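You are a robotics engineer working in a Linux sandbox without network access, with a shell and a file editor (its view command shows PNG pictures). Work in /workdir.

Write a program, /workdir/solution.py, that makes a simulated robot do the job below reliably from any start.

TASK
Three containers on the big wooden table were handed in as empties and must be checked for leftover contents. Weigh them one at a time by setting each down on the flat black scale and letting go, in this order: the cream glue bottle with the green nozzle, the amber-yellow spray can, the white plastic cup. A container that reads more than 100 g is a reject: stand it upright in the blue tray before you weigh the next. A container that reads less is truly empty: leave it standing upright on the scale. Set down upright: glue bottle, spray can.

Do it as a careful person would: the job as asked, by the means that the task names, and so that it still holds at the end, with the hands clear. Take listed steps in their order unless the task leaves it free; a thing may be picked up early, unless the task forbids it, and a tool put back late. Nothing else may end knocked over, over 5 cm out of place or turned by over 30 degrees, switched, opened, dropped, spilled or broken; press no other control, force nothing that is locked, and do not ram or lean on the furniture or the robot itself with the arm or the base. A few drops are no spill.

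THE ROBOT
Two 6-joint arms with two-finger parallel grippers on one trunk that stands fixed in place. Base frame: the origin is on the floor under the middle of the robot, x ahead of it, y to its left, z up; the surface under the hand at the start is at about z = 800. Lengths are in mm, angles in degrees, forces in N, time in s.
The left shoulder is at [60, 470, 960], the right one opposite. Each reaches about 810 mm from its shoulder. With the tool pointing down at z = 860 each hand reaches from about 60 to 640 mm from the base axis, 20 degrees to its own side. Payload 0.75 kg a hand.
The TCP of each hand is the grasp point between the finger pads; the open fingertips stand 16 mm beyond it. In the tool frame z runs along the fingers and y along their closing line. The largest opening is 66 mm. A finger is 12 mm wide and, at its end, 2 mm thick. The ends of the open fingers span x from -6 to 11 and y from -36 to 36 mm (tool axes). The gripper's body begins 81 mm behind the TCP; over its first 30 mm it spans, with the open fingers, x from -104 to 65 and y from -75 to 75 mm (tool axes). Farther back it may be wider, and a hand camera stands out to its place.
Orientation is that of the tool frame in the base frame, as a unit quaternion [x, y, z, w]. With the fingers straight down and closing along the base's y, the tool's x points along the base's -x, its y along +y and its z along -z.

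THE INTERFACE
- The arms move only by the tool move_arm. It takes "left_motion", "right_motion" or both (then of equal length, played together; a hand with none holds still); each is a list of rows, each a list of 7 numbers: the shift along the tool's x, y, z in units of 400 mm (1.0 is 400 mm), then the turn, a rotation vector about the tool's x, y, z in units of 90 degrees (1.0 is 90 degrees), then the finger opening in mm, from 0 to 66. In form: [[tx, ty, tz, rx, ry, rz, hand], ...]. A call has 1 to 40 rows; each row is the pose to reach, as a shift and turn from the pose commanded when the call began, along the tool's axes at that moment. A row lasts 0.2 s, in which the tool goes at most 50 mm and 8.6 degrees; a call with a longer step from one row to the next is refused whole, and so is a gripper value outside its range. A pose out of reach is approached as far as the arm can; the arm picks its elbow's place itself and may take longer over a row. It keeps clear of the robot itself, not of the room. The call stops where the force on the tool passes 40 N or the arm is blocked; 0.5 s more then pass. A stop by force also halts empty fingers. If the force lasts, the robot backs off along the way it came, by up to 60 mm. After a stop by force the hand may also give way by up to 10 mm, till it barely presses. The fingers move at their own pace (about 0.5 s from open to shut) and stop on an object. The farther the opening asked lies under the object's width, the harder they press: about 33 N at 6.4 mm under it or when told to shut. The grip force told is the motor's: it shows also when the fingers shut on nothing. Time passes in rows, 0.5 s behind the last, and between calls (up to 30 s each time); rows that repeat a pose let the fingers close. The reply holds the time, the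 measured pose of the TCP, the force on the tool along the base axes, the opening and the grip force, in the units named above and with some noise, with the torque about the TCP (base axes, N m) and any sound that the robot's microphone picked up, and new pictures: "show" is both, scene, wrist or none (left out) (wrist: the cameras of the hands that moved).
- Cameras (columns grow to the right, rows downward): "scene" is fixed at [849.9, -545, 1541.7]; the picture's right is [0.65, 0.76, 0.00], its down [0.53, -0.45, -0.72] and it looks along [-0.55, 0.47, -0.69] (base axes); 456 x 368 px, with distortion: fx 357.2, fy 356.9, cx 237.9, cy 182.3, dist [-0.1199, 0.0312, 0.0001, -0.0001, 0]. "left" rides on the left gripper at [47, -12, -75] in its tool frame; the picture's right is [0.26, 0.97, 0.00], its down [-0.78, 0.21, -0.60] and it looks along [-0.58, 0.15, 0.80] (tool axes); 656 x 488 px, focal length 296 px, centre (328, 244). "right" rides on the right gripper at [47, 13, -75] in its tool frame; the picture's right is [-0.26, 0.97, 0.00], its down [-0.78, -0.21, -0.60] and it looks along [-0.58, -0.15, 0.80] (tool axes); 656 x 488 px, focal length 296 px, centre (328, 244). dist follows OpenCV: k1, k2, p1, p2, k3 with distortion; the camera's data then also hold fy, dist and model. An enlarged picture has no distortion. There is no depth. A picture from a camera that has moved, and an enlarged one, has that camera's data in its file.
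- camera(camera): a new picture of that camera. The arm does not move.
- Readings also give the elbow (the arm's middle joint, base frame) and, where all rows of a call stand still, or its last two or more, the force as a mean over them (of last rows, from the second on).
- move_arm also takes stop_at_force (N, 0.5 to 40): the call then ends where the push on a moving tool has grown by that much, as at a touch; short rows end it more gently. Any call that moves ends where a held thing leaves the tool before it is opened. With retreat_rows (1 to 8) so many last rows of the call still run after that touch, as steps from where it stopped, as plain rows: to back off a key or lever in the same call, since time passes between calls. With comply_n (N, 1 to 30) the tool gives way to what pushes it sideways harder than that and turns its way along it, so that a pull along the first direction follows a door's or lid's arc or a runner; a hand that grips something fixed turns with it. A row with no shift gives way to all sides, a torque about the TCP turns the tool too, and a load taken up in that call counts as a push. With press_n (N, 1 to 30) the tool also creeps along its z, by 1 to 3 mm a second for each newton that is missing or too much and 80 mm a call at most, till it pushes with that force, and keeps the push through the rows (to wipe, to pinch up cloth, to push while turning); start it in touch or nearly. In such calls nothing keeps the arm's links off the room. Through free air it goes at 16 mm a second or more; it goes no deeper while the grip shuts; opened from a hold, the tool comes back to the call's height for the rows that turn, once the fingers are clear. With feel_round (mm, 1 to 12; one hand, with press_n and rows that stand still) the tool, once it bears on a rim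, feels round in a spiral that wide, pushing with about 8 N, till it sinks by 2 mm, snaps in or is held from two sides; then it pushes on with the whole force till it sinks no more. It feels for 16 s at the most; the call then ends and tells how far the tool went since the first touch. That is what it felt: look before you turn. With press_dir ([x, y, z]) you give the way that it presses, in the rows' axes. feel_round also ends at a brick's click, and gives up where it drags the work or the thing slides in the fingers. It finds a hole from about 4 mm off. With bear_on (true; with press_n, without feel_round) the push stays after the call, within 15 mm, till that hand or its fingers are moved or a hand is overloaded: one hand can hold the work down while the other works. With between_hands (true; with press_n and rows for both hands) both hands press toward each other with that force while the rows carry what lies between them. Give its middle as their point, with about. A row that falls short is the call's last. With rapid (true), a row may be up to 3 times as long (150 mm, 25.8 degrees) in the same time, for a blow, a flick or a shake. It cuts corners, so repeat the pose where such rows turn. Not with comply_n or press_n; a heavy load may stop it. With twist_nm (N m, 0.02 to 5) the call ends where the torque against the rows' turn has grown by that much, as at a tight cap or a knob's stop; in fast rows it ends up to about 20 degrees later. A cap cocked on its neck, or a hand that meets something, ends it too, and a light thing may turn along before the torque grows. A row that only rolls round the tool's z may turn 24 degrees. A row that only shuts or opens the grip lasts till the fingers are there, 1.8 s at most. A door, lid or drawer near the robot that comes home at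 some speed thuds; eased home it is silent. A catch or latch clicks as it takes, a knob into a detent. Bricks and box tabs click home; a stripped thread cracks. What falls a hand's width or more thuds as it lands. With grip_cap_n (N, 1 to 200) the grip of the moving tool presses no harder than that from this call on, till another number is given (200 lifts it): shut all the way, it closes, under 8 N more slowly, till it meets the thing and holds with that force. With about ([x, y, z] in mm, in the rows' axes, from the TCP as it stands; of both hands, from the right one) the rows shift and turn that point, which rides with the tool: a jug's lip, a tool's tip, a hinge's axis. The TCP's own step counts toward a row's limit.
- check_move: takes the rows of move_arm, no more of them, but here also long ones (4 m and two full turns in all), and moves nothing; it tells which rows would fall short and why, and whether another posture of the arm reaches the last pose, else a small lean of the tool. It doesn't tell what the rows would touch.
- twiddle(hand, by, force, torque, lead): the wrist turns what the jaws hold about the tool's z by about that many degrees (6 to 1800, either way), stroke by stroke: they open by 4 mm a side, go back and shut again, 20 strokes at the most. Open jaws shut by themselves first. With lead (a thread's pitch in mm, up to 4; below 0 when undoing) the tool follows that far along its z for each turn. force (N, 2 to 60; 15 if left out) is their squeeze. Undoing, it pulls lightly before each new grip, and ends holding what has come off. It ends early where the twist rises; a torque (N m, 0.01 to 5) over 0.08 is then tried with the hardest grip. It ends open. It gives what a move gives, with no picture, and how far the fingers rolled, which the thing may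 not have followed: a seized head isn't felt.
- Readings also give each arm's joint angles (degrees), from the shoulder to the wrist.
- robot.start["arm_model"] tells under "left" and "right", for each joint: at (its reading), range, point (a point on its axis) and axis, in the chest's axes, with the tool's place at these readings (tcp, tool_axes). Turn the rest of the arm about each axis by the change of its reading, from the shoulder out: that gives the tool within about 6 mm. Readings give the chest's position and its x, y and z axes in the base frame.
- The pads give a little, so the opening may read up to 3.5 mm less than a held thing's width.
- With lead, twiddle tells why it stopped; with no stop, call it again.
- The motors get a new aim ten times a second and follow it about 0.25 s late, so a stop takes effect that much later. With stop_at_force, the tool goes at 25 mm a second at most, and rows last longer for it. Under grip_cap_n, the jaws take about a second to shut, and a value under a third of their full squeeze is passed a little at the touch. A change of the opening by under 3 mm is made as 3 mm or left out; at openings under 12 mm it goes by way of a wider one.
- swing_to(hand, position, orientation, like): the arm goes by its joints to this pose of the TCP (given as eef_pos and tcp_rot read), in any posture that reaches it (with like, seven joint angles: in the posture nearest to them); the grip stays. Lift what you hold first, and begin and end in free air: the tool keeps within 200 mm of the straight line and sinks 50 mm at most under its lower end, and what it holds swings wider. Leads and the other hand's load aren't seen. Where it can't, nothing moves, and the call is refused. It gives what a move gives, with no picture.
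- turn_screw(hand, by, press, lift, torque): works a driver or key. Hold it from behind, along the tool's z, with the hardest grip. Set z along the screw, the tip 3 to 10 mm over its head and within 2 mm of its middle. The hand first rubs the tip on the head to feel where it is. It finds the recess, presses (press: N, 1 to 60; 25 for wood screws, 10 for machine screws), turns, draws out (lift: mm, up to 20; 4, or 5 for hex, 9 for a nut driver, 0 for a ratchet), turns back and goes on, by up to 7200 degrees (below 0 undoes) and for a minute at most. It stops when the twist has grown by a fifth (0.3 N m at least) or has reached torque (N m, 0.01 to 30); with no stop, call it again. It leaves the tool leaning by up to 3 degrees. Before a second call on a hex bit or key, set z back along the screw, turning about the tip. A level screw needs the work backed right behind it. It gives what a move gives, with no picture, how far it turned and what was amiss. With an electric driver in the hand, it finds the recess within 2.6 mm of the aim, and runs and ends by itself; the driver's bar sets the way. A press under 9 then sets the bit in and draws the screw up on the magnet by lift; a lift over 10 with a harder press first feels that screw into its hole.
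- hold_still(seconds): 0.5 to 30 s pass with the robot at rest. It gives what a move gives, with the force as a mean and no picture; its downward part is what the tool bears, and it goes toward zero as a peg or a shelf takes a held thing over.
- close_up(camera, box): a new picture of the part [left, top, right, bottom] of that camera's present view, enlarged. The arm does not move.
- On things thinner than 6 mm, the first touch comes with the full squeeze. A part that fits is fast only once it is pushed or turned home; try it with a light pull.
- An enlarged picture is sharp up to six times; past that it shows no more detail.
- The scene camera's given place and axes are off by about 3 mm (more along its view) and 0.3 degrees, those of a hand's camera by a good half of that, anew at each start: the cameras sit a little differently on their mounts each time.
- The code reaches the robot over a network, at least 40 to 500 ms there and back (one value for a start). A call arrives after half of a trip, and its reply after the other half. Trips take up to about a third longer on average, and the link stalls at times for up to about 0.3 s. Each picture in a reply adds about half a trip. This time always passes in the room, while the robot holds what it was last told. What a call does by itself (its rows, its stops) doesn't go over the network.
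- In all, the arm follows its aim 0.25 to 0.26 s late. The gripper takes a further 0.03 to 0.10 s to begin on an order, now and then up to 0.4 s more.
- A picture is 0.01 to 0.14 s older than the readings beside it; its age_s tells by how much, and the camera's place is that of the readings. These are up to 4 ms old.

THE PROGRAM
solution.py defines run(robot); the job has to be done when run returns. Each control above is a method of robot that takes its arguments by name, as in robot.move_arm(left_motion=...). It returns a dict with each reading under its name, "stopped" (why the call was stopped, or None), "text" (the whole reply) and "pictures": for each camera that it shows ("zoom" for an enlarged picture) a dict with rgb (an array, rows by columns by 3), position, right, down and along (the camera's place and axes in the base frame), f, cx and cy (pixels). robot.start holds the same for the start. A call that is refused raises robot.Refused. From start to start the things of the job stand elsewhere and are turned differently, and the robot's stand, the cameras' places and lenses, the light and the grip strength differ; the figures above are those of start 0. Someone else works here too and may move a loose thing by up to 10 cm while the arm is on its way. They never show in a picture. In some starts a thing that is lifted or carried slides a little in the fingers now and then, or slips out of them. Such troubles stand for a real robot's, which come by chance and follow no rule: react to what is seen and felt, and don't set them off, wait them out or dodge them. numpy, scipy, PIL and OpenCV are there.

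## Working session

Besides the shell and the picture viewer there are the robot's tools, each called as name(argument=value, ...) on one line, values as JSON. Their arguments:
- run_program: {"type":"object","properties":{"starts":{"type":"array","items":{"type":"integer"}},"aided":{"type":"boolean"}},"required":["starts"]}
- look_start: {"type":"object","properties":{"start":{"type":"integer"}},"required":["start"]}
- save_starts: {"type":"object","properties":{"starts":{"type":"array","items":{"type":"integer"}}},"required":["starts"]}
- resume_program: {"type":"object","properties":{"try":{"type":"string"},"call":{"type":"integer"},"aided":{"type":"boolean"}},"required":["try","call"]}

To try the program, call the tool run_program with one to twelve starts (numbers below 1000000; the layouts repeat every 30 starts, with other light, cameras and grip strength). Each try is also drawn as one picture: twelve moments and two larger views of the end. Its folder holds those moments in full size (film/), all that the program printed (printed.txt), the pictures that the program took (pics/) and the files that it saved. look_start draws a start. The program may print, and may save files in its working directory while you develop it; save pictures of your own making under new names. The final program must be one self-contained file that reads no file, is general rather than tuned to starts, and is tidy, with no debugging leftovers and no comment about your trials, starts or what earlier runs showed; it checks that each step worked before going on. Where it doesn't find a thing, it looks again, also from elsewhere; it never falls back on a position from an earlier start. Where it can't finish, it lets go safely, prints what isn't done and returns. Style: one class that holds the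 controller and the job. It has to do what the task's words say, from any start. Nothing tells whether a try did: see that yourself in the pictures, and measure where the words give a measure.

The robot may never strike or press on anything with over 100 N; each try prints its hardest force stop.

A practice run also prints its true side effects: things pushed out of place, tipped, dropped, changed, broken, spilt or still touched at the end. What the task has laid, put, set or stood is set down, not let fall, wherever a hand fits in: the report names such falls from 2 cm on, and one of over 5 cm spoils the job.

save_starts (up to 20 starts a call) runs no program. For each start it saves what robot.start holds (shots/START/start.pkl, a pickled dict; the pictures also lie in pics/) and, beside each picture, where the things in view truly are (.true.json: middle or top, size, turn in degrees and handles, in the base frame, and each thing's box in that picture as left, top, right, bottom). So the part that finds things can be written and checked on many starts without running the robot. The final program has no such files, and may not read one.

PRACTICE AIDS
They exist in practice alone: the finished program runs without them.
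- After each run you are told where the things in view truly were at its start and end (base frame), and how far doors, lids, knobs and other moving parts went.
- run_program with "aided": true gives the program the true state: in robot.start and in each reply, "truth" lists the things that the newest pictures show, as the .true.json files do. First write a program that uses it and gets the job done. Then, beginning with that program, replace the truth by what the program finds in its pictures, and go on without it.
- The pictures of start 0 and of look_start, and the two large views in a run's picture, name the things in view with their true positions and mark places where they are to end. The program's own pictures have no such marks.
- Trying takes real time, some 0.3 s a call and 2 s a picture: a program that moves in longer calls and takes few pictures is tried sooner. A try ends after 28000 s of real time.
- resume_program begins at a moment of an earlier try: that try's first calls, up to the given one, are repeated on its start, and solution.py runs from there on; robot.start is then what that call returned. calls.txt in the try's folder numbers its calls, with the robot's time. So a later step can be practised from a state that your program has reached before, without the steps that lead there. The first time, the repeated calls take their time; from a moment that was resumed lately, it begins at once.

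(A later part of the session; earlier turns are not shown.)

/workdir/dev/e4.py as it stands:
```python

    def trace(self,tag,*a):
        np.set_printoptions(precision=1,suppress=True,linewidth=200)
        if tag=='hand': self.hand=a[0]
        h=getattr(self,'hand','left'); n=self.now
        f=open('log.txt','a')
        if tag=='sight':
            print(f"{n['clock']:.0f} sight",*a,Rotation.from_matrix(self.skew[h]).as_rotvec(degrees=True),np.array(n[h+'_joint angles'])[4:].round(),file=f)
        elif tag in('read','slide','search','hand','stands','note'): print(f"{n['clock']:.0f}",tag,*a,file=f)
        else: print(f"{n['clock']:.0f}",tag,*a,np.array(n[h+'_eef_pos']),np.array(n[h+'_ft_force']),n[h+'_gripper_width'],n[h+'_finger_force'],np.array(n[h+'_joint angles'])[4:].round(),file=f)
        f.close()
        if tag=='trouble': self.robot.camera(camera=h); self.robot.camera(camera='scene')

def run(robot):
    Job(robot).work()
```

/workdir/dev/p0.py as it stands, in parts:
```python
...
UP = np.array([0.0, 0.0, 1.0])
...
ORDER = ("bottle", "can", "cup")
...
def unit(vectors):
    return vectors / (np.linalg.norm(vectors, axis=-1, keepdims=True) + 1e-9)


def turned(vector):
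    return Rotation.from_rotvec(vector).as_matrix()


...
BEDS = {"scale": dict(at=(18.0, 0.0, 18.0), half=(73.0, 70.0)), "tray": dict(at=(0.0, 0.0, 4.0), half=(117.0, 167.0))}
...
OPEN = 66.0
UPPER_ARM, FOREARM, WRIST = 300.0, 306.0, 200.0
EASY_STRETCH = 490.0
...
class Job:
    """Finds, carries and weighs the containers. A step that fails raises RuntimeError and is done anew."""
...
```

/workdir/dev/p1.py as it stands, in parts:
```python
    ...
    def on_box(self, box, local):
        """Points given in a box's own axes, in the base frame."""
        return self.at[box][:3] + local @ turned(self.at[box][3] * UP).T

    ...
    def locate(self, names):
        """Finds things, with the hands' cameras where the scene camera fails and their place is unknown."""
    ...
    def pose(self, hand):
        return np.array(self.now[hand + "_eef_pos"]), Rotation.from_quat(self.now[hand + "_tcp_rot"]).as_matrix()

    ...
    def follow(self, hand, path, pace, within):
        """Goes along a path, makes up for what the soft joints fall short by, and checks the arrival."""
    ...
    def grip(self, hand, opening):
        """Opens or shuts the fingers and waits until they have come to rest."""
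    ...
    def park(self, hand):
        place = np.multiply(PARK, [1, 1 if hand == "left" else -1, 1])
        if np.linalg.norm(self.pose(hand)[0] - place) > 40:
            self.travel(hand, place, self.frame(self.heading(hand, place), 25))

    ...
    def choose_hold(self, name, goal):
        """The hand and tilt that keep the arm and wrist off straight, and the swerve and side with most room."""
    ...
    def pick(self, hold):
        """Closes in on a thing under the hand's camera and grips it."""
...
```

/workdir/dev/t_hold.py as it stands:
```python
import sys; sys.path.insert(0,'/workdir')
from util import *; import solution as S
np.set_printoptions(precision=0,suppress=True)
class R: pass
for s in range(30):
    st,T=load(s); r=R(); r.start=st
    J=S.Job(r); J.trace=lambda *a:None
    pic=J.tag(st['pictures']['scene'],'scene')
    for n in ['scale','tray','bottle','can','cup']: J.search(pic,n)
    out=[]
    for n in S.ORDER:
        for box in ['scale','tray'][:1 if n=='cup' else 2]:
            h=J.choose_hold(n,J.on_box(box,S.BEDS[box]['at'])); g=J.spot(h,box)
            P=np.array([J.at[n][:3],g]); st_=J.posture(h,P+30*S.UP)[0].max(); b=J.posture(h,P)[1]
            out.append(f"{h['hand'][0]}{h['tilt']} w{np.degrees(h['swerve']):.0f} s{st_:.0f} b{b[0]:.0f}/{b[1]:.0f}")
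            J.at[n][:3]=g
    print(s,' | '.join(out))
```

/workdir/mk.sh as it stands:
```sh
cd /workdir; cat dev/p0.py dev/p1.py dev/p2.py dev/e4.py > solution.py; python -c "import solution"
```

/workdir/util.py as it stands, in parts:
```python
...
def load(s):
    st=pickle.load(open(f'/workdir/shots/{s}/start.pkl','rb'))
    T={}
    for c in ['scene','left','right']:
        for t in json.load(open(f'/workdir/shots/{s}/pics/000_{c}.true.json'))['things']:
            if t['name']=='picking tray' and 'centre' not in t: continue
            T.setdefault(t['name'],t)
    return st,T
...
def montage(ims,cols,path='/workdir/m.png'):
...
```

```bash
cd /workdir && python - <<'EOF'
s=open('dev/t_hold.py').read()
s=s.replace("    out=[]\n","""    out=[]
    for n,key in (('can','spray'),('bottle','glue'),('cup','cup')):
        if n not in J.at:
            t=[v for k,v in T.items() if key in k][0]; c=t.get('centre') or t.get('middle'); J.at[n]=np.array([c[0],c[1],800.,0]); out.append('miss '+n)
""")
open('dev/t_hold.py','w').write(s)
EOF
python dev/t_hold.py
```

```text
0 l47 w0 s501 b14/26 | r52 w0 s504 b20/6 | l41 w0 s503 b13/29 | r45 w0 s510 b25/5 | l40 w0 s493 b15/23
1 miss can | l43 w0 s445 b19/26 | r52 w0 s505 b21/7 | l39 w0 s439 b15/24 | r46 w0 s508 b23/4 | l25 w0 s469 b32/38
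2 r56 w0 s512 b14/10 | r46 w0 s492 b27/18 | l42 w0 s521 b9/30 | r41 w0 s491 b27/15 | r34 w0 s500 b13/31
3 l49 w0 s515 b9/26 | r46 w0 s492 b27/23 | l46 w0 s508 b11/23 | r41 w0 s491 b27/12 | r34 w0 s500 b13/31
4 l51 w0 s508 b9/22 | r48 w0 s495 b24/16 | l44 w0 s514 b9/27 | r42 w0 s497 b27/12 | r35 w0 s505 b12/31
5 l43 w0 s472 b22/29 | r55 w0 s520 b19/2 | l42 w0 s456 b15/22 | r50 w0 s524 b21/-2 | l27 w0 s489 b31/38
6 l43 w0 s480 b18/29 | r54 w0 s512 b19/4 | l41 w0 s468 b15/25 | r48 w0 s519 b22/0 | l30 w0 s487 b27/35
7 l46 w0 s493 b14/27 | r58 w0 s530 b16/-5 | l42 w0 s489 b16/26 | r53 w0 s534 b18/-2 | l38 w0 s487 b16/25
8 l48 w0 s515 b11/27 | r48 w0 s491 b24/17 | l44 w0 s512 b12/26 | r42 w0 s494 b26/10 | r35 w0 s504 b12/31
9 l48 w0 s515 b11/27 | r44 w0 s493 b29/20 | l43 w0 s515 b10/28 | r40 w0 s488 b28/15 | r33 w0 s496 b15/32
10 l49 w0 s520 b9/26 | r53 w0 s511 b20/4 | l45 w0 s517 b11/26 | r48 w0 s515 b22/1 | l43 w0 s509 b13/22
11 l49 w0 s514 b10/26 | r48 w0 s491 b24/15 | l45 w0 s510 b10/25 | r42 w0 s494 b26/11 | r34 w0 s505 b13/32
12 l49 w0 s524 b9/27 | r53 w0 s514 b20/3 | l45 w0 s523 b10/27 | r48 w0 s516 b22/0 | l44 w0 s512 b11/21
13 l47 w0 s501 b13/26 | r43 w0 s478 b29/21 | l41 w0 s503 b12/29 | r40 w0 s469 b26/15 | r29 w0 s493 b20/37
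14 l43 w0 s465 b19/28 | r54 w0 s513 b19/3 | l38 w0 s463 b15/28 | r48 w0 s519 b22/1 | l25 w0 s489 b34/41
15 l46 w0 s495 b14/27 | r52 w0 s504 b20/7 | l41 w0 s494 b13/28 | r45 w0 s510 b25/5 | l38 w0 s489 b18/25
16 l49 w0 s523 b9/27 | r54 w0 s510 b19/2 | l44 w0 s523 b11/28 | r48 w0 s517 b22/0 | l45 w0 s548 b24/19
17 l48 w0 s515 b10/27 | r49 w0 s491 b23/14 | l43 w0 s515 b12/28 | r42 w0 s497 b27/12 | l43 w0 s502 b14/21
18 l48 w0 s522 b11/28 | r53 w0 s513 b20/3 | l46 w0 s512 b11/24 | r48 w0 s516 b22/1 | l43 w0 s508 b12/21
19 miss can | l43 w0 s435 b20/26 | r52 w0 s505 b21/7 | l39 w0 s429 b15/24 | r46 w0 s508 b23/3 | l25 w0 s459 b31/37
20 l46 w0 s498 b14/27 | r52 w0 s504 b20/9 | l42 w0 s494 b14/27 | r46 w0 s507 b23/3 | l39 w0 s490 b16/24
21 l46 w0 s491 b14/27 | r58 w0 s534 b17/-5 | l41 w0 s490 b15/27 | r53 w0 s538 b19/-6 | l37 w0 s488 b17/26
22 miss can | l48 w0 s519 b10/28 | r53 w0 s510 b20/3 | l42 w0 s522 b10/30 | r47 w0 s516 b23/2 | l43 w0 s504 b12/21
23 l46 w0 s496 b14/27 | r52 w0 s505 b21/8 | l41 w0 s495 b14/28 | r46 w0 s508 b23/3 | l38 w0 s491 b19/25
24 l47 w0 s493 b13/26 | r59 w0 s535 b16/-6 | l43 w0 s490 b16/25 | r54 w0 s539 b18/-8 | l38 w0 s491 b16/25
25 miss can | l48 w20 s519 b10/28 | r53 w0 s506 b19/9 | l42 w0 s522 b9/30 | r47 w0 s512 b23/2 | l43 w0 s504 b12/21
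26 l49 w35 s524 b9/27 | r54 w0 s513 b19/4 | l42 w0 s531 b9/32 | r48 w0 s520 b22/1 | l44 w0 s510 b11/21
27 miss can | l50 w0 s520 b10/25 | r53 w0 s512 b20/3 | l44 w0 s523 b10/28 | r48 w0 s516 b22/0 | l44 w0 s509 b12/20
28 l49 w0 s519 b9/26 | r52 w0 s508 b21/5 | l45 w0 s518 b10/26 | r47 w0 s510 b22/2 | l43 w0 s511 b13/22
29 l49 w0 s514 b9/26 | r44 w0 s492 b29/23 | l43 w0 s516 b9/28 | r40 w0 s488 b28/13 | r33 w0 s496 b15/32
```

```bash
cd /workdir && sed -i 's/UPPER_ARM, FOREARM, WRIST = 300.0, 306.0, 200.0/UPPER_ARM, FOREARM, WRIST = 306.0, 300.0, 200.0/' dev/p0.py && sh mk.sh && cat > lg.sh <<'EOF'
#!/bin/sh
# usage: lg.sh run_start [pattern]
grep -v -E "search" /workdir/runs/$1/log.txt | grep -E "${2:-.}" | cut -c1-150
EOF
chmod +x lg.sh
```

```text
(no output)
```

run_program(starts=[5,7,9,11,24,16])

```text
start 5: the program ran to its end; ended at 236 s after 196 calls; force stops 0; side effects: none; picture: runs/012_start5/film.png
truly, at the start (base frame, mm): glue bottle middle [349.0, 363.0, 902.0], turned -145.0 degrees; parts scale pan top [468.0, 75.0, 818.0], turned -90.0 degrees; picking tray top [368.0, -277.0, 804.0], turned -100.0 degrees; lacquer spray can middle [503.0, 208.0, 888.0], turned -93.0 degrees; mixing cup middle [298.0, 10.0, 840.0], turned -90.0 degrees; parts scale tare button middle [364.0, 20.0, 819.0], slid to -0.0 (shut 0.0, open 2.0); picking tray middle [368.0, -277.0, 825.0], turned -100.0 degrees; lacquer spray can nozzle middle [503.0, 208.0, 985.0], slid to -0.0 (shut 0.0, open 5.0); parts scale middle [450.0, 75.0, 809.0], turned -90.0 degrees; poplar keystone middle [600.0, -150.0, 815.0], turned -85.0 degrees; rough poplar panel middle [620.0, -360.0, 809.0], turned -88.0 degrees
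truly, at the end (base frame, mm): glue bottle middle [390.0, -361.0, 906.0], turned 135.0 degrees; parts scale pan top [468.0, 75.0, 818.0], turned -90.0 degrees; picking tray top [368.0, -277.0, 804.0], turned -100.0 degrees; lacquer spray can middle [381.0, -200.0, 892.0], turned -133.0 degrees; mixing cup middle [460.0, 56.0, 858.0], turned -68.0 degrees; lacquer spray can nozzle middle [380.0, -200.0, 989.0], slid to -0.0 (shut 0.0, open 5.0); picking tray middle [368.0, -277.0, 825.0], turned -100.0 degrees
truly, parts that move: parts scale tare button slides from 0 (shut) to 2 (open) mm: -0 at the start, -0 to -0 on the way, -0 at the end; lacquer spray can nozzle slides from 0 (shut) to 5 (open) mm: -0 at the start, -0 to -0 on the way, -0 at the end; cordless driver switch slides from 0 (shut) to 12 (open) mm: 0 at the start, 0 to 0 on the way, 0 at the end; cordless driver direction switch slides from 0 (shut) to 12 (open) mm: 0 at the start, 0 to 0 on the way, 0 at the end; doweled stile left dowel slides from 0 (shut) to 14 (open) mm: 0 at the start, 0 to 0 on the way, 0 at the end
bottle: the grip missed
bottle: 420 g
bottle: stopped in row 3 (right hand): the held thing left the tool; the commanded pose is now the measured one
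can: 390 g
cup: 25 g

start 7: the program ran to its end; ended at 221 s after 160 calls; force stops 0; side effects: none; picture: runs/012_start7/film.png
truly, at the start (base frame, mm): glue bottle middle [447.0, 314.0, 902.0], turned -111.0 degrees; parts scale pan top [518.0, 75.0, 818.0], turned -90.0 degrees; picking tray top [424.0, -230.0, 804.0], turned -95.0 degrees; lacquer spray can middle [563.0, 293.0, 888.0], turned 73.0 degrees; mixing cup middle [348.0, 10.0, 840.0], turned -90.0 degrees; lacquer spray can nozzle middle [563.0, 293.0, 985.0], slid to -0.0 (shut 0.0, open 5.0); parts scale tare button middle [414.0, 20.0, 819.0], slid to -0.0 (shut 0.0, open 2.0); picking tray middle [424.0, -230.0, 825.0], turned -95.0 degrees; parts scale middle [500.0, 75.0, 809.0], turned -90.0 degrees
truly, at the end (base frame, mm): glue bottle middle [449.0, -318.0, 906.0], turned -179.0 degrees; parts scale pan top [518.0, 75.0, 818.0], turned -90.0 degrees; picking tray top [424.0, -230.0, 804.0], turned -95.0 degrees; lacquer spray can middle [456.0, -143.0, 892.0], turned 22.0 degrees; mixing cup middle [500.0, 75.0, 858.0], turned -72.0 degrees; lacquer spray can nozzle middle [456.0, -143.0, 989.0], slid to -0.0 (shut 0.0, open 5.0); picking tray middle [424.0, -230.0, 825.0], turned -95.0 degrees
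truly, parts that move: lacquer spray can nozzle slides from 0 (shut) to 5 (open) mm: -0 at the start, -0 to -0 on the way, -0 at the end; parts scale tare button slides from 0 (shut) to 2 (open) mm: -0 at the start, -0 to -0 on the way, -0 at the end; doweled stile left dowel slides from 0 (shut) to 14 (open) mm: 0 at the start, 0 to 0 on the way, 0 at the end
bottle: 420 g
can: 390 g
cup: 25 g

start 9: the program ran to its end; ended at 236 s after 170 calls; force stops 0; side effects: none; picture: runs/012_start9/film.png
truly, at the start (base frame, mm): glue bottle middle [365.0, 148.0, 902.0], turned 160.0 degrees; parts scale pan top [468.0, -25.0, 818.0], turned -90.0 degrees; picking tray top [370.0, -354.0, 804.0], turned 90.0 degrees; lacquer spray can middle [470.0, 244.0, 888.0], turned -1.0 degrees; mixing cup middle [298.0, -90.0, 840.0], turned -90.0 degrees; parts scale tare button middle [364.0, -80.0, 819.0], slid to -0.0 (shut 0.0, open 2.0); parts scale middle [450.0, -25.0, 809.0], turned -90.0 degrees; picking tray middle [370.0, -354.0, 825.0], turned 90.0 degrees; poplar keystone middle [600.0, -250.0, 815.0], turned -85.0 degrees
truly, at the end (base frame, mm): glue bottle middle [393.0, -429.0, 906.0], turned 106.0 degrees; parts scale pan top [468.0, -25.0, 818.0], turned -90.0 degrees; picking tray top [370.0, -354.0, 804.0], turned 90.0 degrees; lacquer spray can middle [337.0, -282.0, 892.0], turned -49.0 degrees; mixing cup middle [463.0, -14.0, 858.0], turned -92.0 degrees; lacquer spray can nozzle middle [337.0, -282.0, 989.0], slid to -0.0 (shut 0.0, open 5.0); picking tray middle [370.0, -354.0, 825.0], turned 90.0 degrees; parts scale tare button middle [364.0, -80.0, 819.0], slid to -0.0 (shut 0.0, open 2.0)
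truly, parts that move: parts scale tare button slides from 0 (shut) to 2 (open) mm: -0 at the start, -0 to -0 on the way, -0 at the end; lacquer spray can nozzle slides from 0 (shut) to 5 (open) mm: -0 at the start, -0 to -0 on the way, -0 at the end; cordless driver switch slides from 0 (shut) to 12 (open) mm: 0 at the start, 0 to 0 on the way, 0 at the end; doweled stile left dowel slides from 0 (shut) to 14 (open) mm: 0 at the start, 0 to 0 on the way, 0 at the end
bottle: 420 g
can: 390 g
cup: 25 g

start 11: the program ran to its end; ended at 227 s after 148 calls; force stops 0; side effects: none; picture: runs/012_start11/film.png
truly, at the start (base frame, mm): glue bottle middle [317.0, 190.0, 902.0], turned -41.0 degrees; parts scale pan top [468.0, -25.0, 818.0], turned -90.0 degrees; picking tray top [356.0, -377.0, 804.0], turned -95.0 degrees; lacquer spray can middle [466.0, 147.0, 888.0], turned 76.0 degrees; mixing cup middle [298.0, -90.0, 840.0], turned -90.0 degrees; lacquer spray can nozzle middle [466.0, 147.0, 985.0], slid to -0.0 (shut 0.0, open 5.0); parts scale tare button middle [364.0, -80.0, 819.0], slid to -0.0 (shut 0.0, open 2.0); picking tray middle [356.0, -377.0, 825.0], turned -95.0 degrees; parts scale middle [450.0, -25.0, 809.0], turned -90.0 degrees; poplar keystone middle [600.0, -250.0, 815.0], turned -85.0 degrees; rough poplar panel middle [620.0, -460.0, 809.0], turned -88.0 degrees
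truly, at the end (base frame, mm): glue bottle middle [384.0, -468.0, 906.0], turned -94.0 degrees; parts scale pan top [468.0, -25.0, 818.0], turned -90.0 degrees; picking tray top [356.0, -377.0, 804.0], turned -95.0 degrees; lacquer spray can middle [372.0, -321.0, 892.0], turned 26.0 degrees; mixing cup middle [457.0, -9.0, 858.0], turned -93.0 degrees; lacquer spray can nozzle middle [372.0, -321.0, 989.0], slid to -0.0 (shut 0.0, open 5.0); picking tray middle [356.0, -377.0, 825.0], turned -95.0 degrees; parts scale tare button middle [364.0, -80.0, 819.0], slid to -0.0 (shut 0.0, open 2.0)
truly, parts that move: lacquer spray can nozzle slides from 0 (shut) to 5 (open) mm: -0 at the start, -0 to -0 on the way, -0 at the end; parts scale tare button slides from 0 (shut) to 2 (open) mm: -0 at the start, -0 to -0 on the way, -0 at the end; cordless driver direction switch slides from 0 (shut) to 12 (open) mm: 0 at the start, 0 to 0 on the way, 0 at the end; cordless driver switch slides from 0 (shut) to 12 (open) mm: 0 at the start, 0 to 0 on the way, 0 at the end; doweled stile left dowel slides from 0 (shut) to 14 (open) mm: 0 at the start, 0 to 0 on the way, 0 at the end
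bottle: 420 g
can: 390 g
cup: 25 g

start 24: the program crashed; ended at 221 s after 155 calls; force stops 0; side effects: lacquer can tipped; lacquer can is still touched; lacquer can was dropped, not set down; lacquer spray can was let fall 13 cm into its place; picture: runs/012_start24/film.png
truly, at the start (base frame, mm): glue bottle middle [369.0, 291.0, 902.0], turned -28.0 degrees; parts scale pan top [518.0, 75.0, 818.0], turned -90.0 degrees; picking tray top [450.0, -250.0, 804.0], turned -90.0 degrees; lacquer spray can middle [544.0, 222.0, 888.0], turned 179.0 degrees; mixing cup middle [348.0, 10.0, 840.0], turned -90.0 degrees; lacquer spray can nozzle middle [544.0, 222.0, 985.0], slid to -0.0 (shut 0.0, open 5.0); parts scale tare button middle [414.0, 20.0, 819.0], slid to -0.0 (shut 0.0, open 2.0); parts scale middle [500.0, 75.0, 809.0], turned -90.0 degrees; picking tray middle [450.0, -250.0, 825.0], turned -90.0 degrees
truly, at the end (base frame, mm): glue bottle middle [496.0, -327.0, 906.0], turned -95.0 degrees; parts scale pan top [518.0, 75.0, 818.0], turned -90.0 degrees; picking tray top [450.0, -250.0, 804.0], turned -90.0 degrees; lacquer spray can middle [222.0, -268.0, 836.0], turned 137.0 degrees; mixing cup middle [348.0, 10.0, 840.0], turned -90.0 degrees; lacquer spray can nozzle middle [144.0, -268.0, 895.0], slid to -0.0 (shut 0.0, open 5.0); picking tray middle [450.0, -250.0, 825.0], turned -90.0 degrees; driver battery pack middle [625.0, -570.0, 868.0], turned -90.0 degrees
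truly, parts that move: lacquer spray can nozzle slides from 0 (shut) to 5 (open) mm: -0 at the start, -0 to -0 on the way, -0 at the end; parts scale tare button slides from 0 (shut) to 2 (open) mm: -0 at the start, -0 to -0 on the way, -0 at the end; doweled stile left dowel slides from 0 (shut) to 14 (open) mm: 0 at the start, 0 to 0 on the way, 0 at the end
bottle: 420 g
can: 390 g
can: it doesn't stand where it was put
Traceback (most recent call last):
  File "solution.py", line 895, in run
    Job(robot).work()
    ~~~~~~~~~~~~~~~^^
  File "solution.py", line 878, in work
    self.bring(name, "tray")
    ~~~~~~~~~~^^^^^^^^^^^^^^
  File "solution.py", line 850, in bring
    raise RuntimeError(f"the {name} is not seen standing anywhere")
RuntimeError: the can is not seen standing anywhere

start 16: the program ran to its end; ended at 240 s after 158 calls; force stops 0; side effects: none; picture: runs/012_start16/film.png
truly, at the start (base frame, mm): glue bottle middle [392.0, 176.0, 902.0], turned 179.0 degrees; parts scale pan top [518.0, 25.0, 818.0], turned -90.0 degrees; picking tray top [417.0, -409.0, 804.0], turned -100.0 degrees; lacquer spray can middle [497.0, 238.0, 888.0], turned 137.0 degrees; mixing cup middle [360.0, -139.0, 840.0], turned -132.0 degrees; lacquer spray can nozzle middle [497.0, 238.0, 985.0], slid to -0.0 (shut 0.0, open 5.0); parts scale tare button middle [414.0, -30.0, 819.0], slid to -0.0 (shut 0.0, open 2.0); parts scale middle [500.0, 25.0, 809.0], turned -90.0 degrees; picking tray middle [417.0, -409.0, 825.0], turned -100.0 degrees; poplar keystone middle [650.0, -200.0, 815.0], turned -85.0 degrees
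truly, at the end (base frame, mm): glue bottle middle [441.0, -491.0, 906.0], turned 108.0 degrees; parts scale pan top [518.0, 25.0, 818.0], turned -90.0 degrees; picking tray top [417.0, -409.0, 804.0], turned -100.0 degrees; lacquer spray can middle [390.0, -375.0, 892.0], turned 67.0 degrees; mixing cup middle [498.0, 27.0, 858.0], turned -118.0 degrees; lacquer spray can nozzle middle [390.0, -375.0, 989.0], slid to -0.0 (shut 0.0, open 5.0); picking tray middle [417.0, -409.0, 825.0], turned -100.0 degrees
truly, parts that move: lacquer spray can nozzle slides from 0 (shut) to 5 (open) mm: -0 at the start, -0 to -0 on the way, -0 at the end; parts scale tare button slides from 0 (shut) to 2 (open) mm: -0 at the start, -0 to -0 on the way, -0 at the end; doweled stile left dowel slides from 0 (shut) to 14 (open) mm: 0 at the start, 0 to 0 on the way, 0 at the end; cordless driver switch slides from 0 (shut) to 12 (open) mm: 0 at the start, 0 to 0 on the way, 0 at the end; cordless driver direction switch slides from 0 (shut) to 12 (open) mm: 0 at the start, 0 to 0 on the way, 0 at the end; cordless driver bit turns from 0 (shut) to 360 (open) degrees: 0 at the start, 0 to 0 on the way, 0 at the end; doweled stile right dowel slides from 0 (shut) to 14 (open) mm: 0 at the start, 0 to 0 on the way, 0 at the end
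bottle: 420 g
can: 390 g
cup: 25 g
```

```bash
cd /workdir && ./lg.sh 012_start24 | tail -32; echo; ./lg.sh 012_start5 | head -42
```

```text
94 hand left
97 sight left can [ 19.3  -1.1 174. ] [566.  223.6 792.9] 0.63 [-2.3 -6.9  1.7] [-0. 31.  1.]
100 sight left can [-9.8 -1.4 99.7] [556.1 227.4 799.5] 0.68 [-2.  -5.5  1.3] [-2. 22.  6.]
101 sight left can [-0.   1.  72.4] [552.9 224.7 797.5] 0.6 [-0.6 -4.6  2.5] [-0. 20.  4.]
103 sight left can [ 1.3  0.1 38.3] [549.6 226.2 798.1] 0.67 [-0.4 -3.8  2.5] [-1. 17.  4.]
106 in 43 0 [0.1 0.3 0.5] [549.2 226.  916.6] [-13.5   7.6   1.7] 65.5 0.2 [-2. 15.  5.]
108 grip [550.3 226.2 916.6] [-10.7   6.    2.7] 63.6 27.5 [-0. 15.  3.]
112 slide can 0.66 [-1.1  0.2  1. ]
116 carried [ 6.2  1.6 50.3] [502.9  63.9 984.8] [-16.4  15.5  -7.2] 63.6 26.7 [-2. 28.  4.]
116 slide can 0.74 [-2.5  2.1 -0.9]
125 down [ 2.4 -3.7 -0.3] [502.6  58.8 934.3] [ 1.8 -1.8  6.6] 63.6 27.2 [ 0. 22.  2.]
130 stands 0.53
134 read scene 390 0.89
134 read scene 390 0.89
134 hand right
140 sight right can [  1.   -0.9 164.6] [490.9  70.  822.8] 0.7 [-1.8  2.3  1.5] [ 0. 22. -1.]
142 sight right can [ -8.2  -2.8 109.9] [487.1  67.5 823.9] 0.73 [-2.3  2.8  1.3] [ 2. 20. -5.]
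144 sight right can [-1.1 -0.1 71. ] [488.1  67.  825.1] 0.73 [-1.9  2.6  1.7] [ 2. 19. -5.]
145 sight right can [-1.8  2.4 39.9] [487.4  67.9 826.7] 0.75 [-2.4  2.3  1.4] [-1. 19. -3.]
147 sight right can [-1.1  1.4 39.7] [487.4  67.9 826.6] 0.74 [-2.4  2.3  1.4] [-1. 19. -2.]
148 sight right can [-1.7 -0.6 39.8] [487.8  68.6 826.7] 0.75 [-2.5  2.4  1.4] [-2. 19. -2.]
150 sight right can [-0.8 -0.6 39.1] [487.2  68.1 826.6] 0.75 [-2.5  2.5  1.4] [-2. 19. -1.]
152 sight right can [-0.8 -1.  38.9] [487.2  68.2 826.5] 0.75 [-2.5  2.6  1.4] [-2. 19. -2.]
153 sight right can [-0.5 -1.1 38.4] [486.9  67.8 826.5] 0.74 [-2.6  2.7  1.4] [-1. 19. -2.]
155 sight right can [-0.6 -0.4 39.1] [487.1  68.3 826.3] 0.75 [-2.6  2.7  1.4] [-1. 19. -2.]
157 in 53 0 [1.2 2.  2.1] [488.2  66.4 946.6] [-11.5 -17.3  -0.2] 65.5 0.4 [-1. 20. -2.]
159 grip [488.3  66.5 945.9] [ -8.9 -11.    1.7] 65.1 25.3 [-1. 20. -2.]
165 slide can 0.58 [ 1.3 -1.2  0.5]
170 carried [ 1.4  4.9 80.1] [ 419.8 -208.2 1011.9] [ 9.5 12.1 -4.6] 65.1 25.7 [-66.  26.  80.]
170 slide can 0.54 [ 0.3 -2.3 -0.3]
179 down [ 3.5  4.5 -4.2] [ 422.7 -206.2  927.7] [-0.6 -0.6  8. ] 65.1 26.3 [-101.   24.  117.]
185 trouble it doesn't stand where it was put [ 300.1 -251.5 1017.5] [ 8.2 11.3 -4.2] 65.9 0.2 [-60.  43.  81.]

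0 hand left
7 sight left bottle [-11.1 -12.5 138.7] [358.5 352.6 801.9] 0.85 [-0. -0. -0.] [ 2. 53. -2.]
9 sight left bottle [ 8.4  1.6 79.6] [352.2 361.7 799.6] 0.84 [-2.5  2.4 -0.2] [ 0. 39.  0.]
10 sight left bottle [ 0.6  3.7 44.4] [353.3 364.5 800.1] 0.76 [-4.   2.5  1.5] [-0. 30.  3.]
11 sight left bottle [-0.5  0.1 42.4] [353.1 364.4 801.1] 0.83 [-4.1  2.4  1.6] [ 1. 30.  1.]
13 in 43 0 [-1.2  0.4  0.2] [352.  364.4 966.4] [-2.9 -0.4  7.1] 65.9 0.1 [ 3. 20. -2.]
15 grip [354.  363.4 968. ] [2.  0.2 6.4] 38.5 28.1 [ 3. 19. -2.]
15 trouble the grip missed [354.  363.4 968. ] [2.  0.2 6.4] 38.5 28.1 [ 3. 19. -2.]
23 hand left
25 sight left bottle [ -3.7  -5.  137.1] [357.7 360.3 795.2] 0.92 [-2.5  1.4  0.9] [-3. 53.  9.]
27 sight left bottle [ 3.6  2.2 80.3] [355.7 365.  798.7] 0.89 [-4.   1.4  0.8] [-2. 38.  6.]
28 sight left bottle [ 0.8  1.1 42.7] [354.4 366.3 800.2] 0.79 [-4.5  1.5  1. ] [-1. 30.  7.]
30 in 43 0 [ 0.7  1.3 -0.6] [355.  364.8 966.2] [-3.7 -0.7  4.3] 65.5 0.2 [ 1. 19.  4.]
32 grip [358.4 364.1 970.3] [ 3.1 -3.2  9.9] 27.4 33.1 [ 0. 19.  5.]
36 slide bottle 0.87 [-6.2  1.   3.1]
41 carried [ 6.7  3.1 39.3] [ 453.4   49.2 1027.6] [-11.6  13.7  -8.4] 27.4 32.6 [-2. 33.  7.]
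41 slide bottle 0.75 [-6.   3.   2.9]
48 down [ 3.2 -6.2  0.1] [452.   43.5 988.5] [ 2.2 -3.1  7. ] 27.0 33.1 [ 0. 26.  5.]
53 stands 0.95
56 read scene 420 0.94
56 read scene 420 0.94
56 hand right
60 sight right bottle [  4.2  -3.2 137.3] [451.2  55.5 819.4] 0.92 [ 0. -0. -0.] [-1. 23.  1.]
61 sight right bottle [-6.3 -3.  71.9] [451.2  48.3 821.5] 0.89 [ 1.7  0.7 -0.3] [ 1. 20. -1.]
62 sight right bottle [ 0.7  0.7 42. ] [450.6  47.3 822.3] 0.87 [ 1.9  0.7 -0.1] [-0. 20.  2.]
64 in 54 0 [ 0.5 -0.6  1.1] [449.7  47.2 989.4] [-12.5 -13.8  -0.9] 65.9 0.1 [-1. 19.  3.]
67 grip [451.2  48.3 990.9] [-6.1 -6.5  1.1] 30.2 32.7 [ 0. 19.  2.]
71 trouble stopped in row 3 (right hand): the held thing left the tool; the commanded pose is now the measured one [ 452.2   48.9 1041.2] [-5.4 -6.6 -
79 hand right
82 sight right bottle [ 11.1   5.9 147.9] [446.3  43.2 817. ] 0.92 [ 1.1  0.4 -0.1] [-2. 28.  2.]
84 sight right bottle [-6.7 -3.6 69.2] [445.5  35.7 820.7] 0.9 [ 2.6  0.9 -0.5] [-2. 23.  3.]
85 sight right bottle [-0.2 -2.2 44.9] [445.2  36.2 821.7] 0.87 [ 2.5  0.5 -0.9] [-1. 22.  3.]
86 sight right bottle [ 1.4  0.4 44.6] [445.3  36.5 821.4] 0.86 [ 2.4  0.5 -1.1] [-0. 22.  3.]
88 in 52 0 [-0.1 -0.2  1.4] [444.4  35.7 988.2] [-11.8 -13.9  -0.2] 65.9 0.2 [ 0. 21.  2.]
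90 grip [446.3  37.1 991. ] [-8.7 -9.6  0. ] 28.8 33.2 [ 1. 21.  2.]
95 slide bottle 0.72 [-1.7 -3.   1.1]
103 carried [  1.2   8.4 101.5] [ 389.2 -372.3 1078.2] [10.6  8.3 -0.8] 28.4 32.7 [-39.  36.  56.]
103 slide bottle 0.75 [-4.4 -1.9  0.7]
114 down [ 3.3  1.3 -8.1] [ 392.7 -368.5  968.9] [0.8 1.6 6.3] 28.1 33.1 [-77.  26.  98.]
120 stands 0.93
123 hand left
126 sight left can [  7.8   3.4 177.2] [525.1 209.3 802.6] 0.65 [-5.4 -4.3  3.5] [-2. 36.  6.]
```

View /workdir/runs/012_start24/film.png

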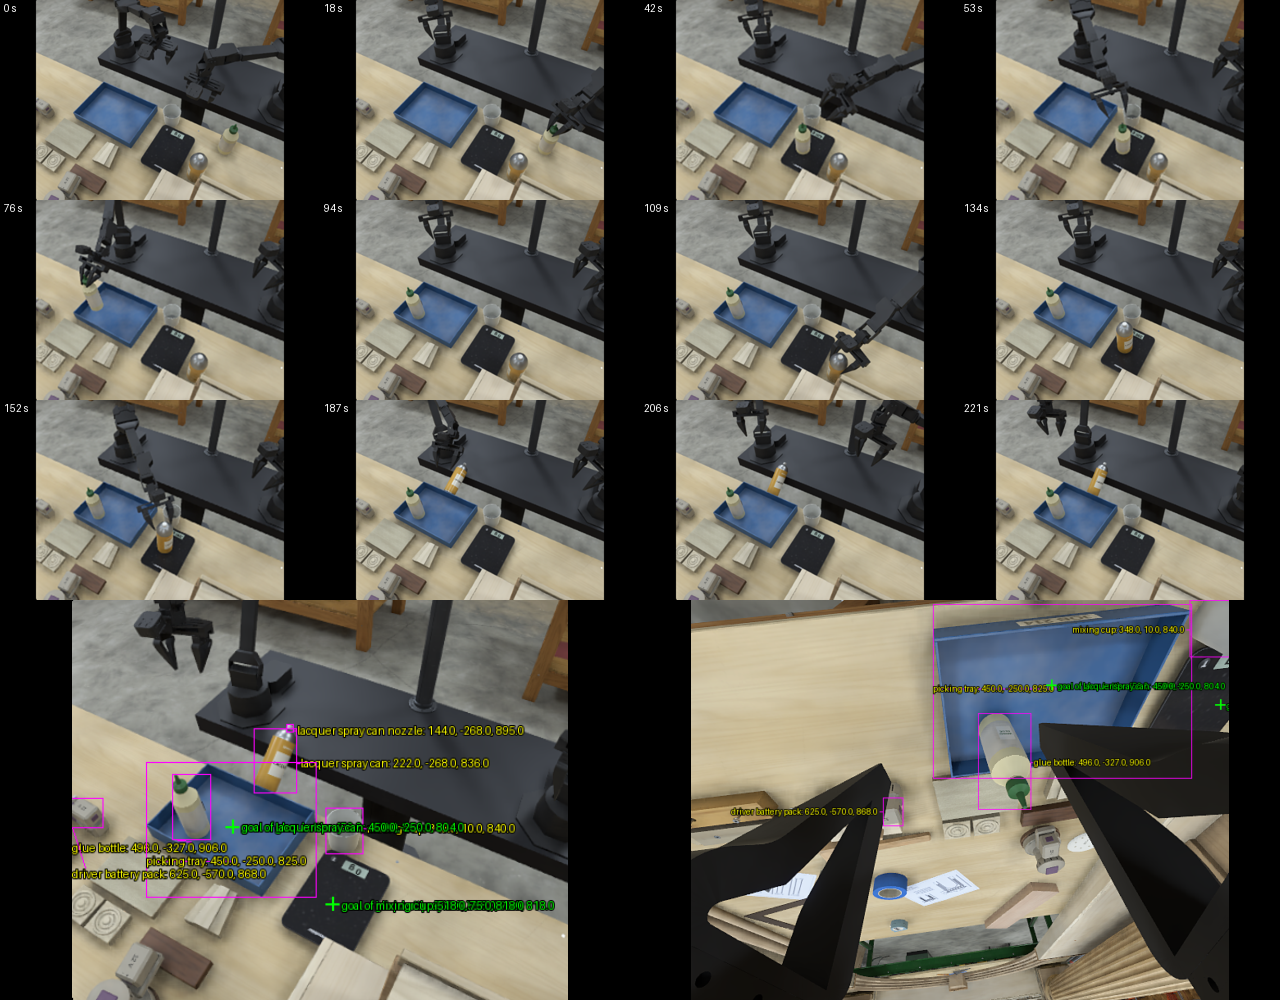

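```bash
cd /workdir && grep -n "" runs/012_start24/calls.txt | sed -n '120,145p' | cut -c1-200; ls runs/012_start24/pics | grep png | tail -22 | tr '\n' ' '; ./lg.sh 012_start24 " (grip|down|in) "; for s in 5 7 9 11 16; do ./lg.sh 012_start$s " (grip|down) " | grep -E " 6[0-9]\.[0-9] [0-9]" | cut -c1-130; done
```

```text
120:120 164.9 s move_arm
121:121 165.1 s camera
122:122 170.2 s move_arm
123:123 170.5 s camera
124:124 172.8 s move_arm
125:125 173.9 s move_arm
126:126 176.7 s move_arm
127:127 179.4 s move_arm
128:128 180.8 s move_arm
129:129 182.2 s move_arm
130:130 185.3 s move_arm
131:131 185.6 s camera
132:132 186.2 s camera
133:133 186.5 s camera
134:134 188.0 s move_arm
135:135 191.2 s move_arm
136:136 193.5 s move_arm
137:137 193.8 s camera
138:138 196.6 s move_arm
139:139 196.8 s camera
140:140 197.2 s camera
141:141 200.8 s move_arm
142:142 201.1 s camera
143:143 201.4 s camera
144:144 205.3 s move_arm
145:145 205.6 s camera
129_right.png 131_right.png 133_right.png 136_scene.png 141_right.png 144_right.png 153_right.png 154_right.png 155_scene.png 159_scene.png 161_left.png 162_scene.png 164_right.png 165_scene.png 167_left.png 168_scene.png 170_right.png 171_scene.png 173_left.png 174_scene.png 176_right.png 177_scene.png 14 in 45 0 [-1.3  0.5  0.7] [376.9 293.7 957.4] [-12.3   4.7  -1.3] 65.9 0.1 [-2. 13.  4.]
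17 grip [381.1 292.4 961.5] [-5.8  2.7  1.5] 28.9 25.3 [-2. 13.  5.]
36 down [ 9.4 -7.2  1.6] [510.9  49.9 981. ] [ 4.  -3.4  7.3] 27.7 23.3 [ 0. 25.  2.]
57 in 59 0 [ 2.  -0.2  0. ] [499.5  66.6 990. ] [-12.4 -17.8  -1.9] 65.9 0.2 [-1. 18.  1.]
60 grip [500.   67.1 990.7] [-10.8 -13.6   0.4] 28.9 26.9 [-0. 18.  0.]
85 down [ 1.9  1.  -2.7] [ 490.4 -307.2  974. ] [ 1.7 -0.3  6.4] 27.7 27.1 [-97.  27. 115.]
106 in 43 0 [0.1 0.3 0.5] [549.2 226.  916.6] [-13.5   7.6   1.7] 65.5 0.2 [-2. 15.  5.]
108 grip [550.3 226.2 916.6] [-10.7   6.    2.7] 63.6 27.5 [-0. 15.  3.]
125 down [ 2.4 -3.7 -0.3] [502.6  58.8 934.3] [ 1.8 -1.8  6.6] 63.6 27.2 [ 0. 22.  2.]
157 in 53 0 [1.2 2.  2.1] [488.2  66.4 946.6] [-11.5 -17.3  -0.2] 65.5 0.4 [-1. 20. -2.]
159 grip [488.3  66.5 945.9] [ -8.9 -11.    1.7] 65.1 25.3 [-1. 20. -2.]
179 down [ 3.5  4.5 -4.2] [ 422.7 -206.2  927.7] [-0.6 -0.6  8. ] 65.1 26.3 [-101.   24.  117.]
137 grip [507.3 211.9 925.4] [-10.4   6.1   0. ] 63.7 32.7 [ 1. 17.  7.]
150 down [ 3.7 -5.6 -0.3] [453.1  55.9 943.1] [ 2.7 -3.5  7. ] 63.7 32.2 [ 1. 23.  7.]
175 grip [454.8  49.6 943.5] [-11.4 -15.1   0. ] 64.4 33.0 [-1. 21.  4.]
194 down [ 5.4  4.4 -6.9] [ 376.8 -209.3  922.6] [ 1.2 -2.3  7.9] 64.4 33.1 [-92.  24. 116.]
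107 grip [566.7 301.8 916. ] [-8.   1.6  1.8] 63.2 30.3 [ 0. 15.  5.]
124 down [ 1.9 -2.7  0.9] [498.5  59.2 934.9] [ 4.4 -4.4  8. ] 63.2 29.6 [ 0. 24.  5.]
152 grip [504.2  45.5 935.3] [ -9.6 -10.    0.6] 63.2 30.3 [-1. 19.  6.]
170 down [2.6 1.7 2.1] [ 471.8 -156.4  923.4] [-1.7 -0.5  7.6] 63.2 29.7 [-86.  22. 108.]
117 grip [472.5 249.7 908.3] [-7.9  5.9  1.1] 63.1 32.9 [-16.   9.  20.]
135 down [ 3.2 -3.5 -1.3] [462.  -23.6 925. ] [-0.2 -0.1  5.3] 63.1 33.1 [ 0. 27.  2.]
170 grip [457.6 -43.2 940.8] [-2.6 -3.3  4.4] 64.2 33.0 [  0.  30. -10.]
189 down [6.2 4.5 1.2] [ 332.7 -275.5  928. ] [ 0.  -0.2  7.6] 64.2 32.9 [  2.  13. -11.]
108 grip [464.6 143.3 922.3] [-10.    7.9   0. ] 64.3 19.5 [ 3. 11. -5.]
126 down [ 2.4 -4.3  0.4] [458.5 -26.6 940.7] [ 0.6 -2.3  7. ] 64.1 19.8 [ 0. 25. -2.]
155 grip [465.2 -18.4 939.5] [-7.1 -7.2  4. ] 65.5 19.9 [ 1. 29. -1.]
175 down [ 3.8  1.1 14.3] [ 363.1 -318.8  939.8] [0.  1.5 7.6] 65.3 19.3 [-20.  15.  25.]
112 grip [503.  237.5 918.9] [-10.4   6.7   1. ] 64.9 30.5 [-1.  9.  4.]
130 down [ 3.3 -3.7  2.2] [509.    5.4 939.1] [ 1.3 -2.9  5.5] 64.9 30.6 [ 2. 26.  1.]
165 grip [513.1  -4.8 937.8] [-7.1 -4.7  2. ] 64.4 30.8 [ 1. 21.  1.]
188 down [ 7.7 -0.2  0.2] [ 398.8 -383.5  924. ] [1.3 0.7 4.6] 64.4 30.8 [-88.  25. 112.]
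```

```bash
cd /workdir && python -c "
from util import *
st,T=load(24)
for k,v in T.items():
    if any(w in k for w in ('can','glue','cup')): print(k,{a:b for a,b in v.items() if a not in('name','box')})
ims=[np.array(Image.open(f'runs/012_start24/pics/{n}_right.png').convert('RGB')) for n in ['129','131','133','141','144','153']]
montage(ims,3)
"; ls runs/012_start24/film
```

```text
glue bottle {'centre': [369.0, 291.0, 902.0], 'size': [61.0, 61.0, 205.0], 'yaw': -28.0, 'tilt': 0, 'foot_top_z': [800.0, 1005.0]}
lacquer spray can {'centre': [544.0, 222.0, 888.0], 'size': [64.0, 64.0, 176.0], 'yaw': 179.0, 'tilt': 0, 'foot_top_z': [800.0, 976.0], 'handles': [[544.0, 222.0, 890.0]]}
mixing cup {'centre': [348.0, 10.0, 840.0], 'size': [84.0, 82.0, 80.0], 'yaw': -90.0, 'tilt': 0, 'foot_top_z': [800.0, 880.0]}
lacquer spray can nozzle {'centre': [544.0, 222.0, 985.0], 'handles': [[544.0, 222.0, 992.0]], 'moves': 'slides', 'axis': [0.0, 0.0, -1.0], 'now': -0.0, 'shut_open': [0.0, 5.0]}
00_0s.png
01_18s.png
02_42s.png
03_53s.png
04_76s.png
05_94s.png
06_109s.png
07_134s.png
08_152s.png
09_187s.png
10_206s.png
11_221s.png
```

View /workdir/m.png

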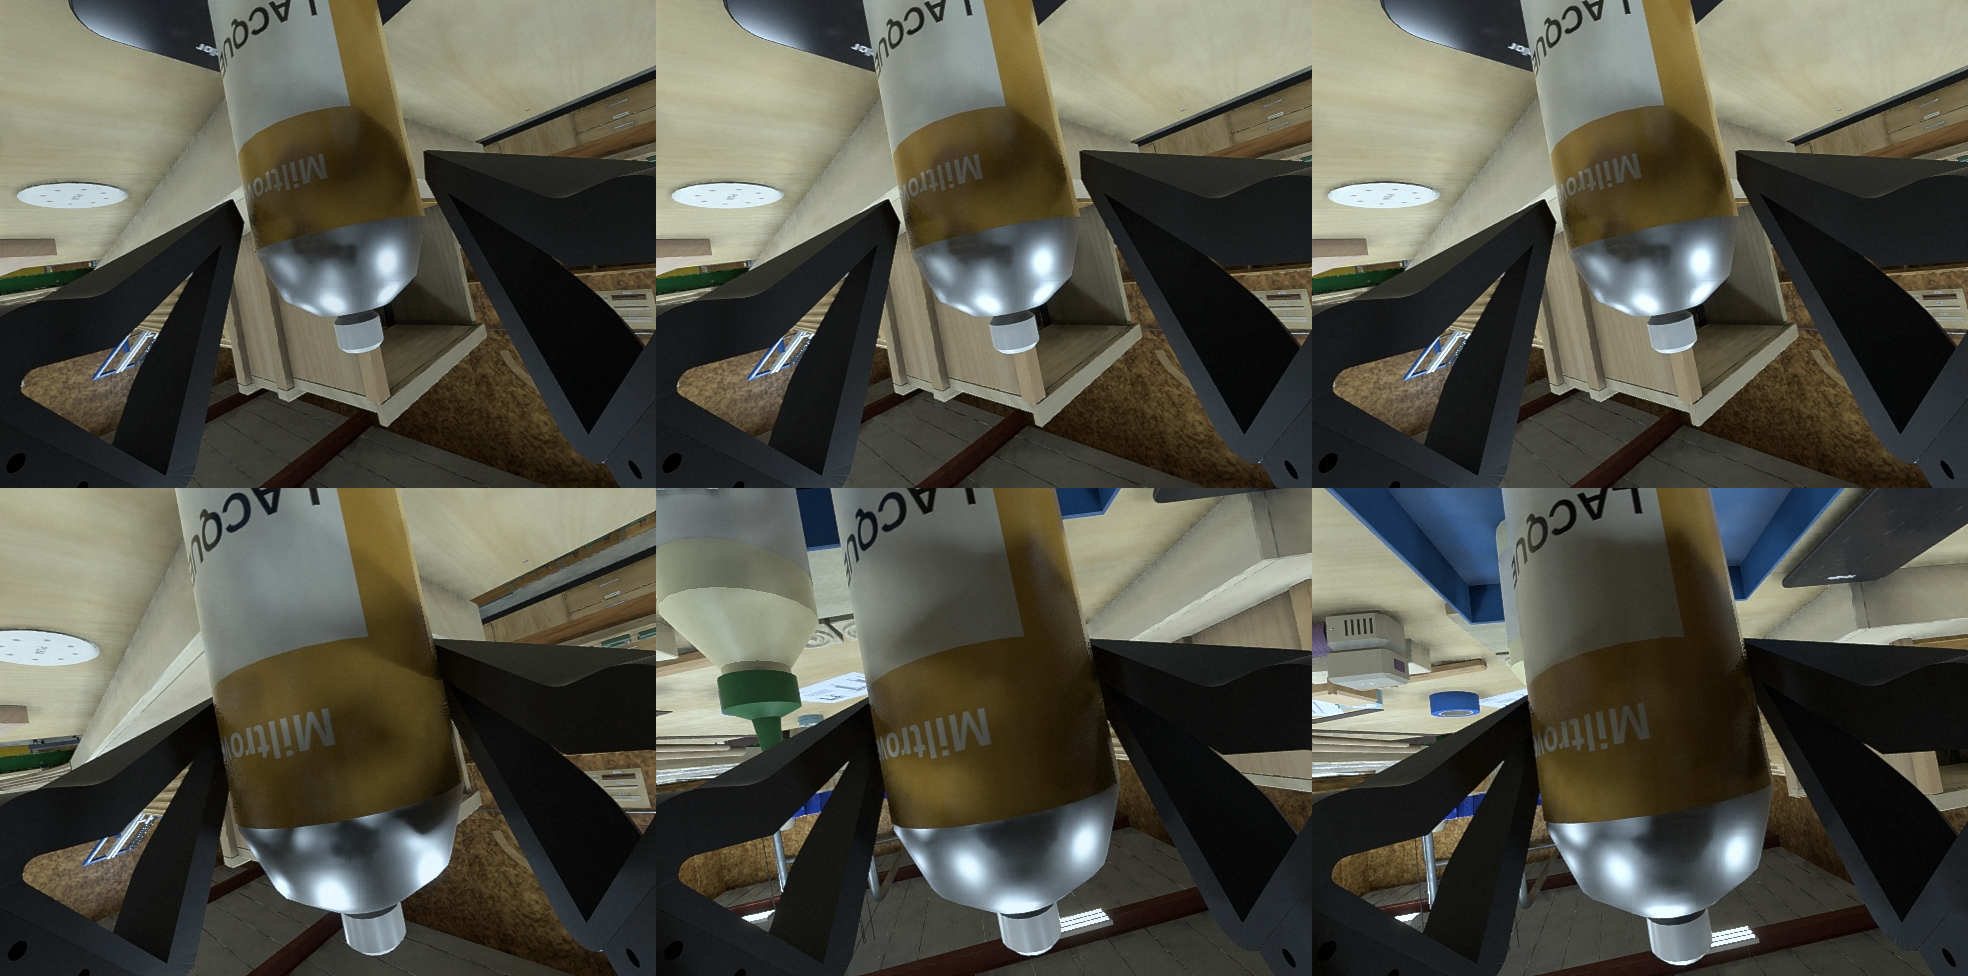

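```bash
cd /workdir && cat > dev/e7.py <<'EOF'

def run(robot):
    J=Job(robot); J.locate([*BEDS,*ORDER])
    hold=J.choose_hold('can',J.on_box('scale',BEDS['scale']['at'])); hand=hold['hand']
    J.park('right'); J.pick(hold)
    def w(): return J.now[hand+'_gripper_width'],J.now[hand+'_finger_force']
    def yaw():
        t=[t for t in robot.camera(camera='scene').get('truth',[]) if t['name']=='lacquer spray can']
        return (t[0]['yaw'],t[0]['centre'],t[0]['tilt']) if t else None
    print('first',w(),yaw())
    tcp,axes=J.pose(hand); ahead=unit(axes[:,2]*[1,1,0])
    for a in (4,8,12,16,20,24,28):
        J.grip(hand,OPEN); J.follow(hand,[(tcp,turned(-np.radians(a)*UP)@axes)],8,3); J.grip(hand,0)
        print('turn',a,w(),yaw(),round(np.degrees(np.arctan2(*J.pose(hand)[1][1::-1,2])),1))
    J.grip(hand,OPEN); J.follow(hand,[(tcp,axes)],8,3)
    for d in (-12,-8,-4,0,5,10,15,20):
        J.grip(hand,OPEN); J.follow(hand,[(tcp+d*ahead,axes)],8,2); J.grip(hand,0)
        print('depth',d,round((J.pose(hand)[0]-tcp)@ahead,1),w(),yaw())
    J.grip(hand,OPEN)
EOF
cat dev/p0.py dev/p1.py dev/p2.py dev/e4.py dev/e7.py > solution.py
```

```text
(no output)
```

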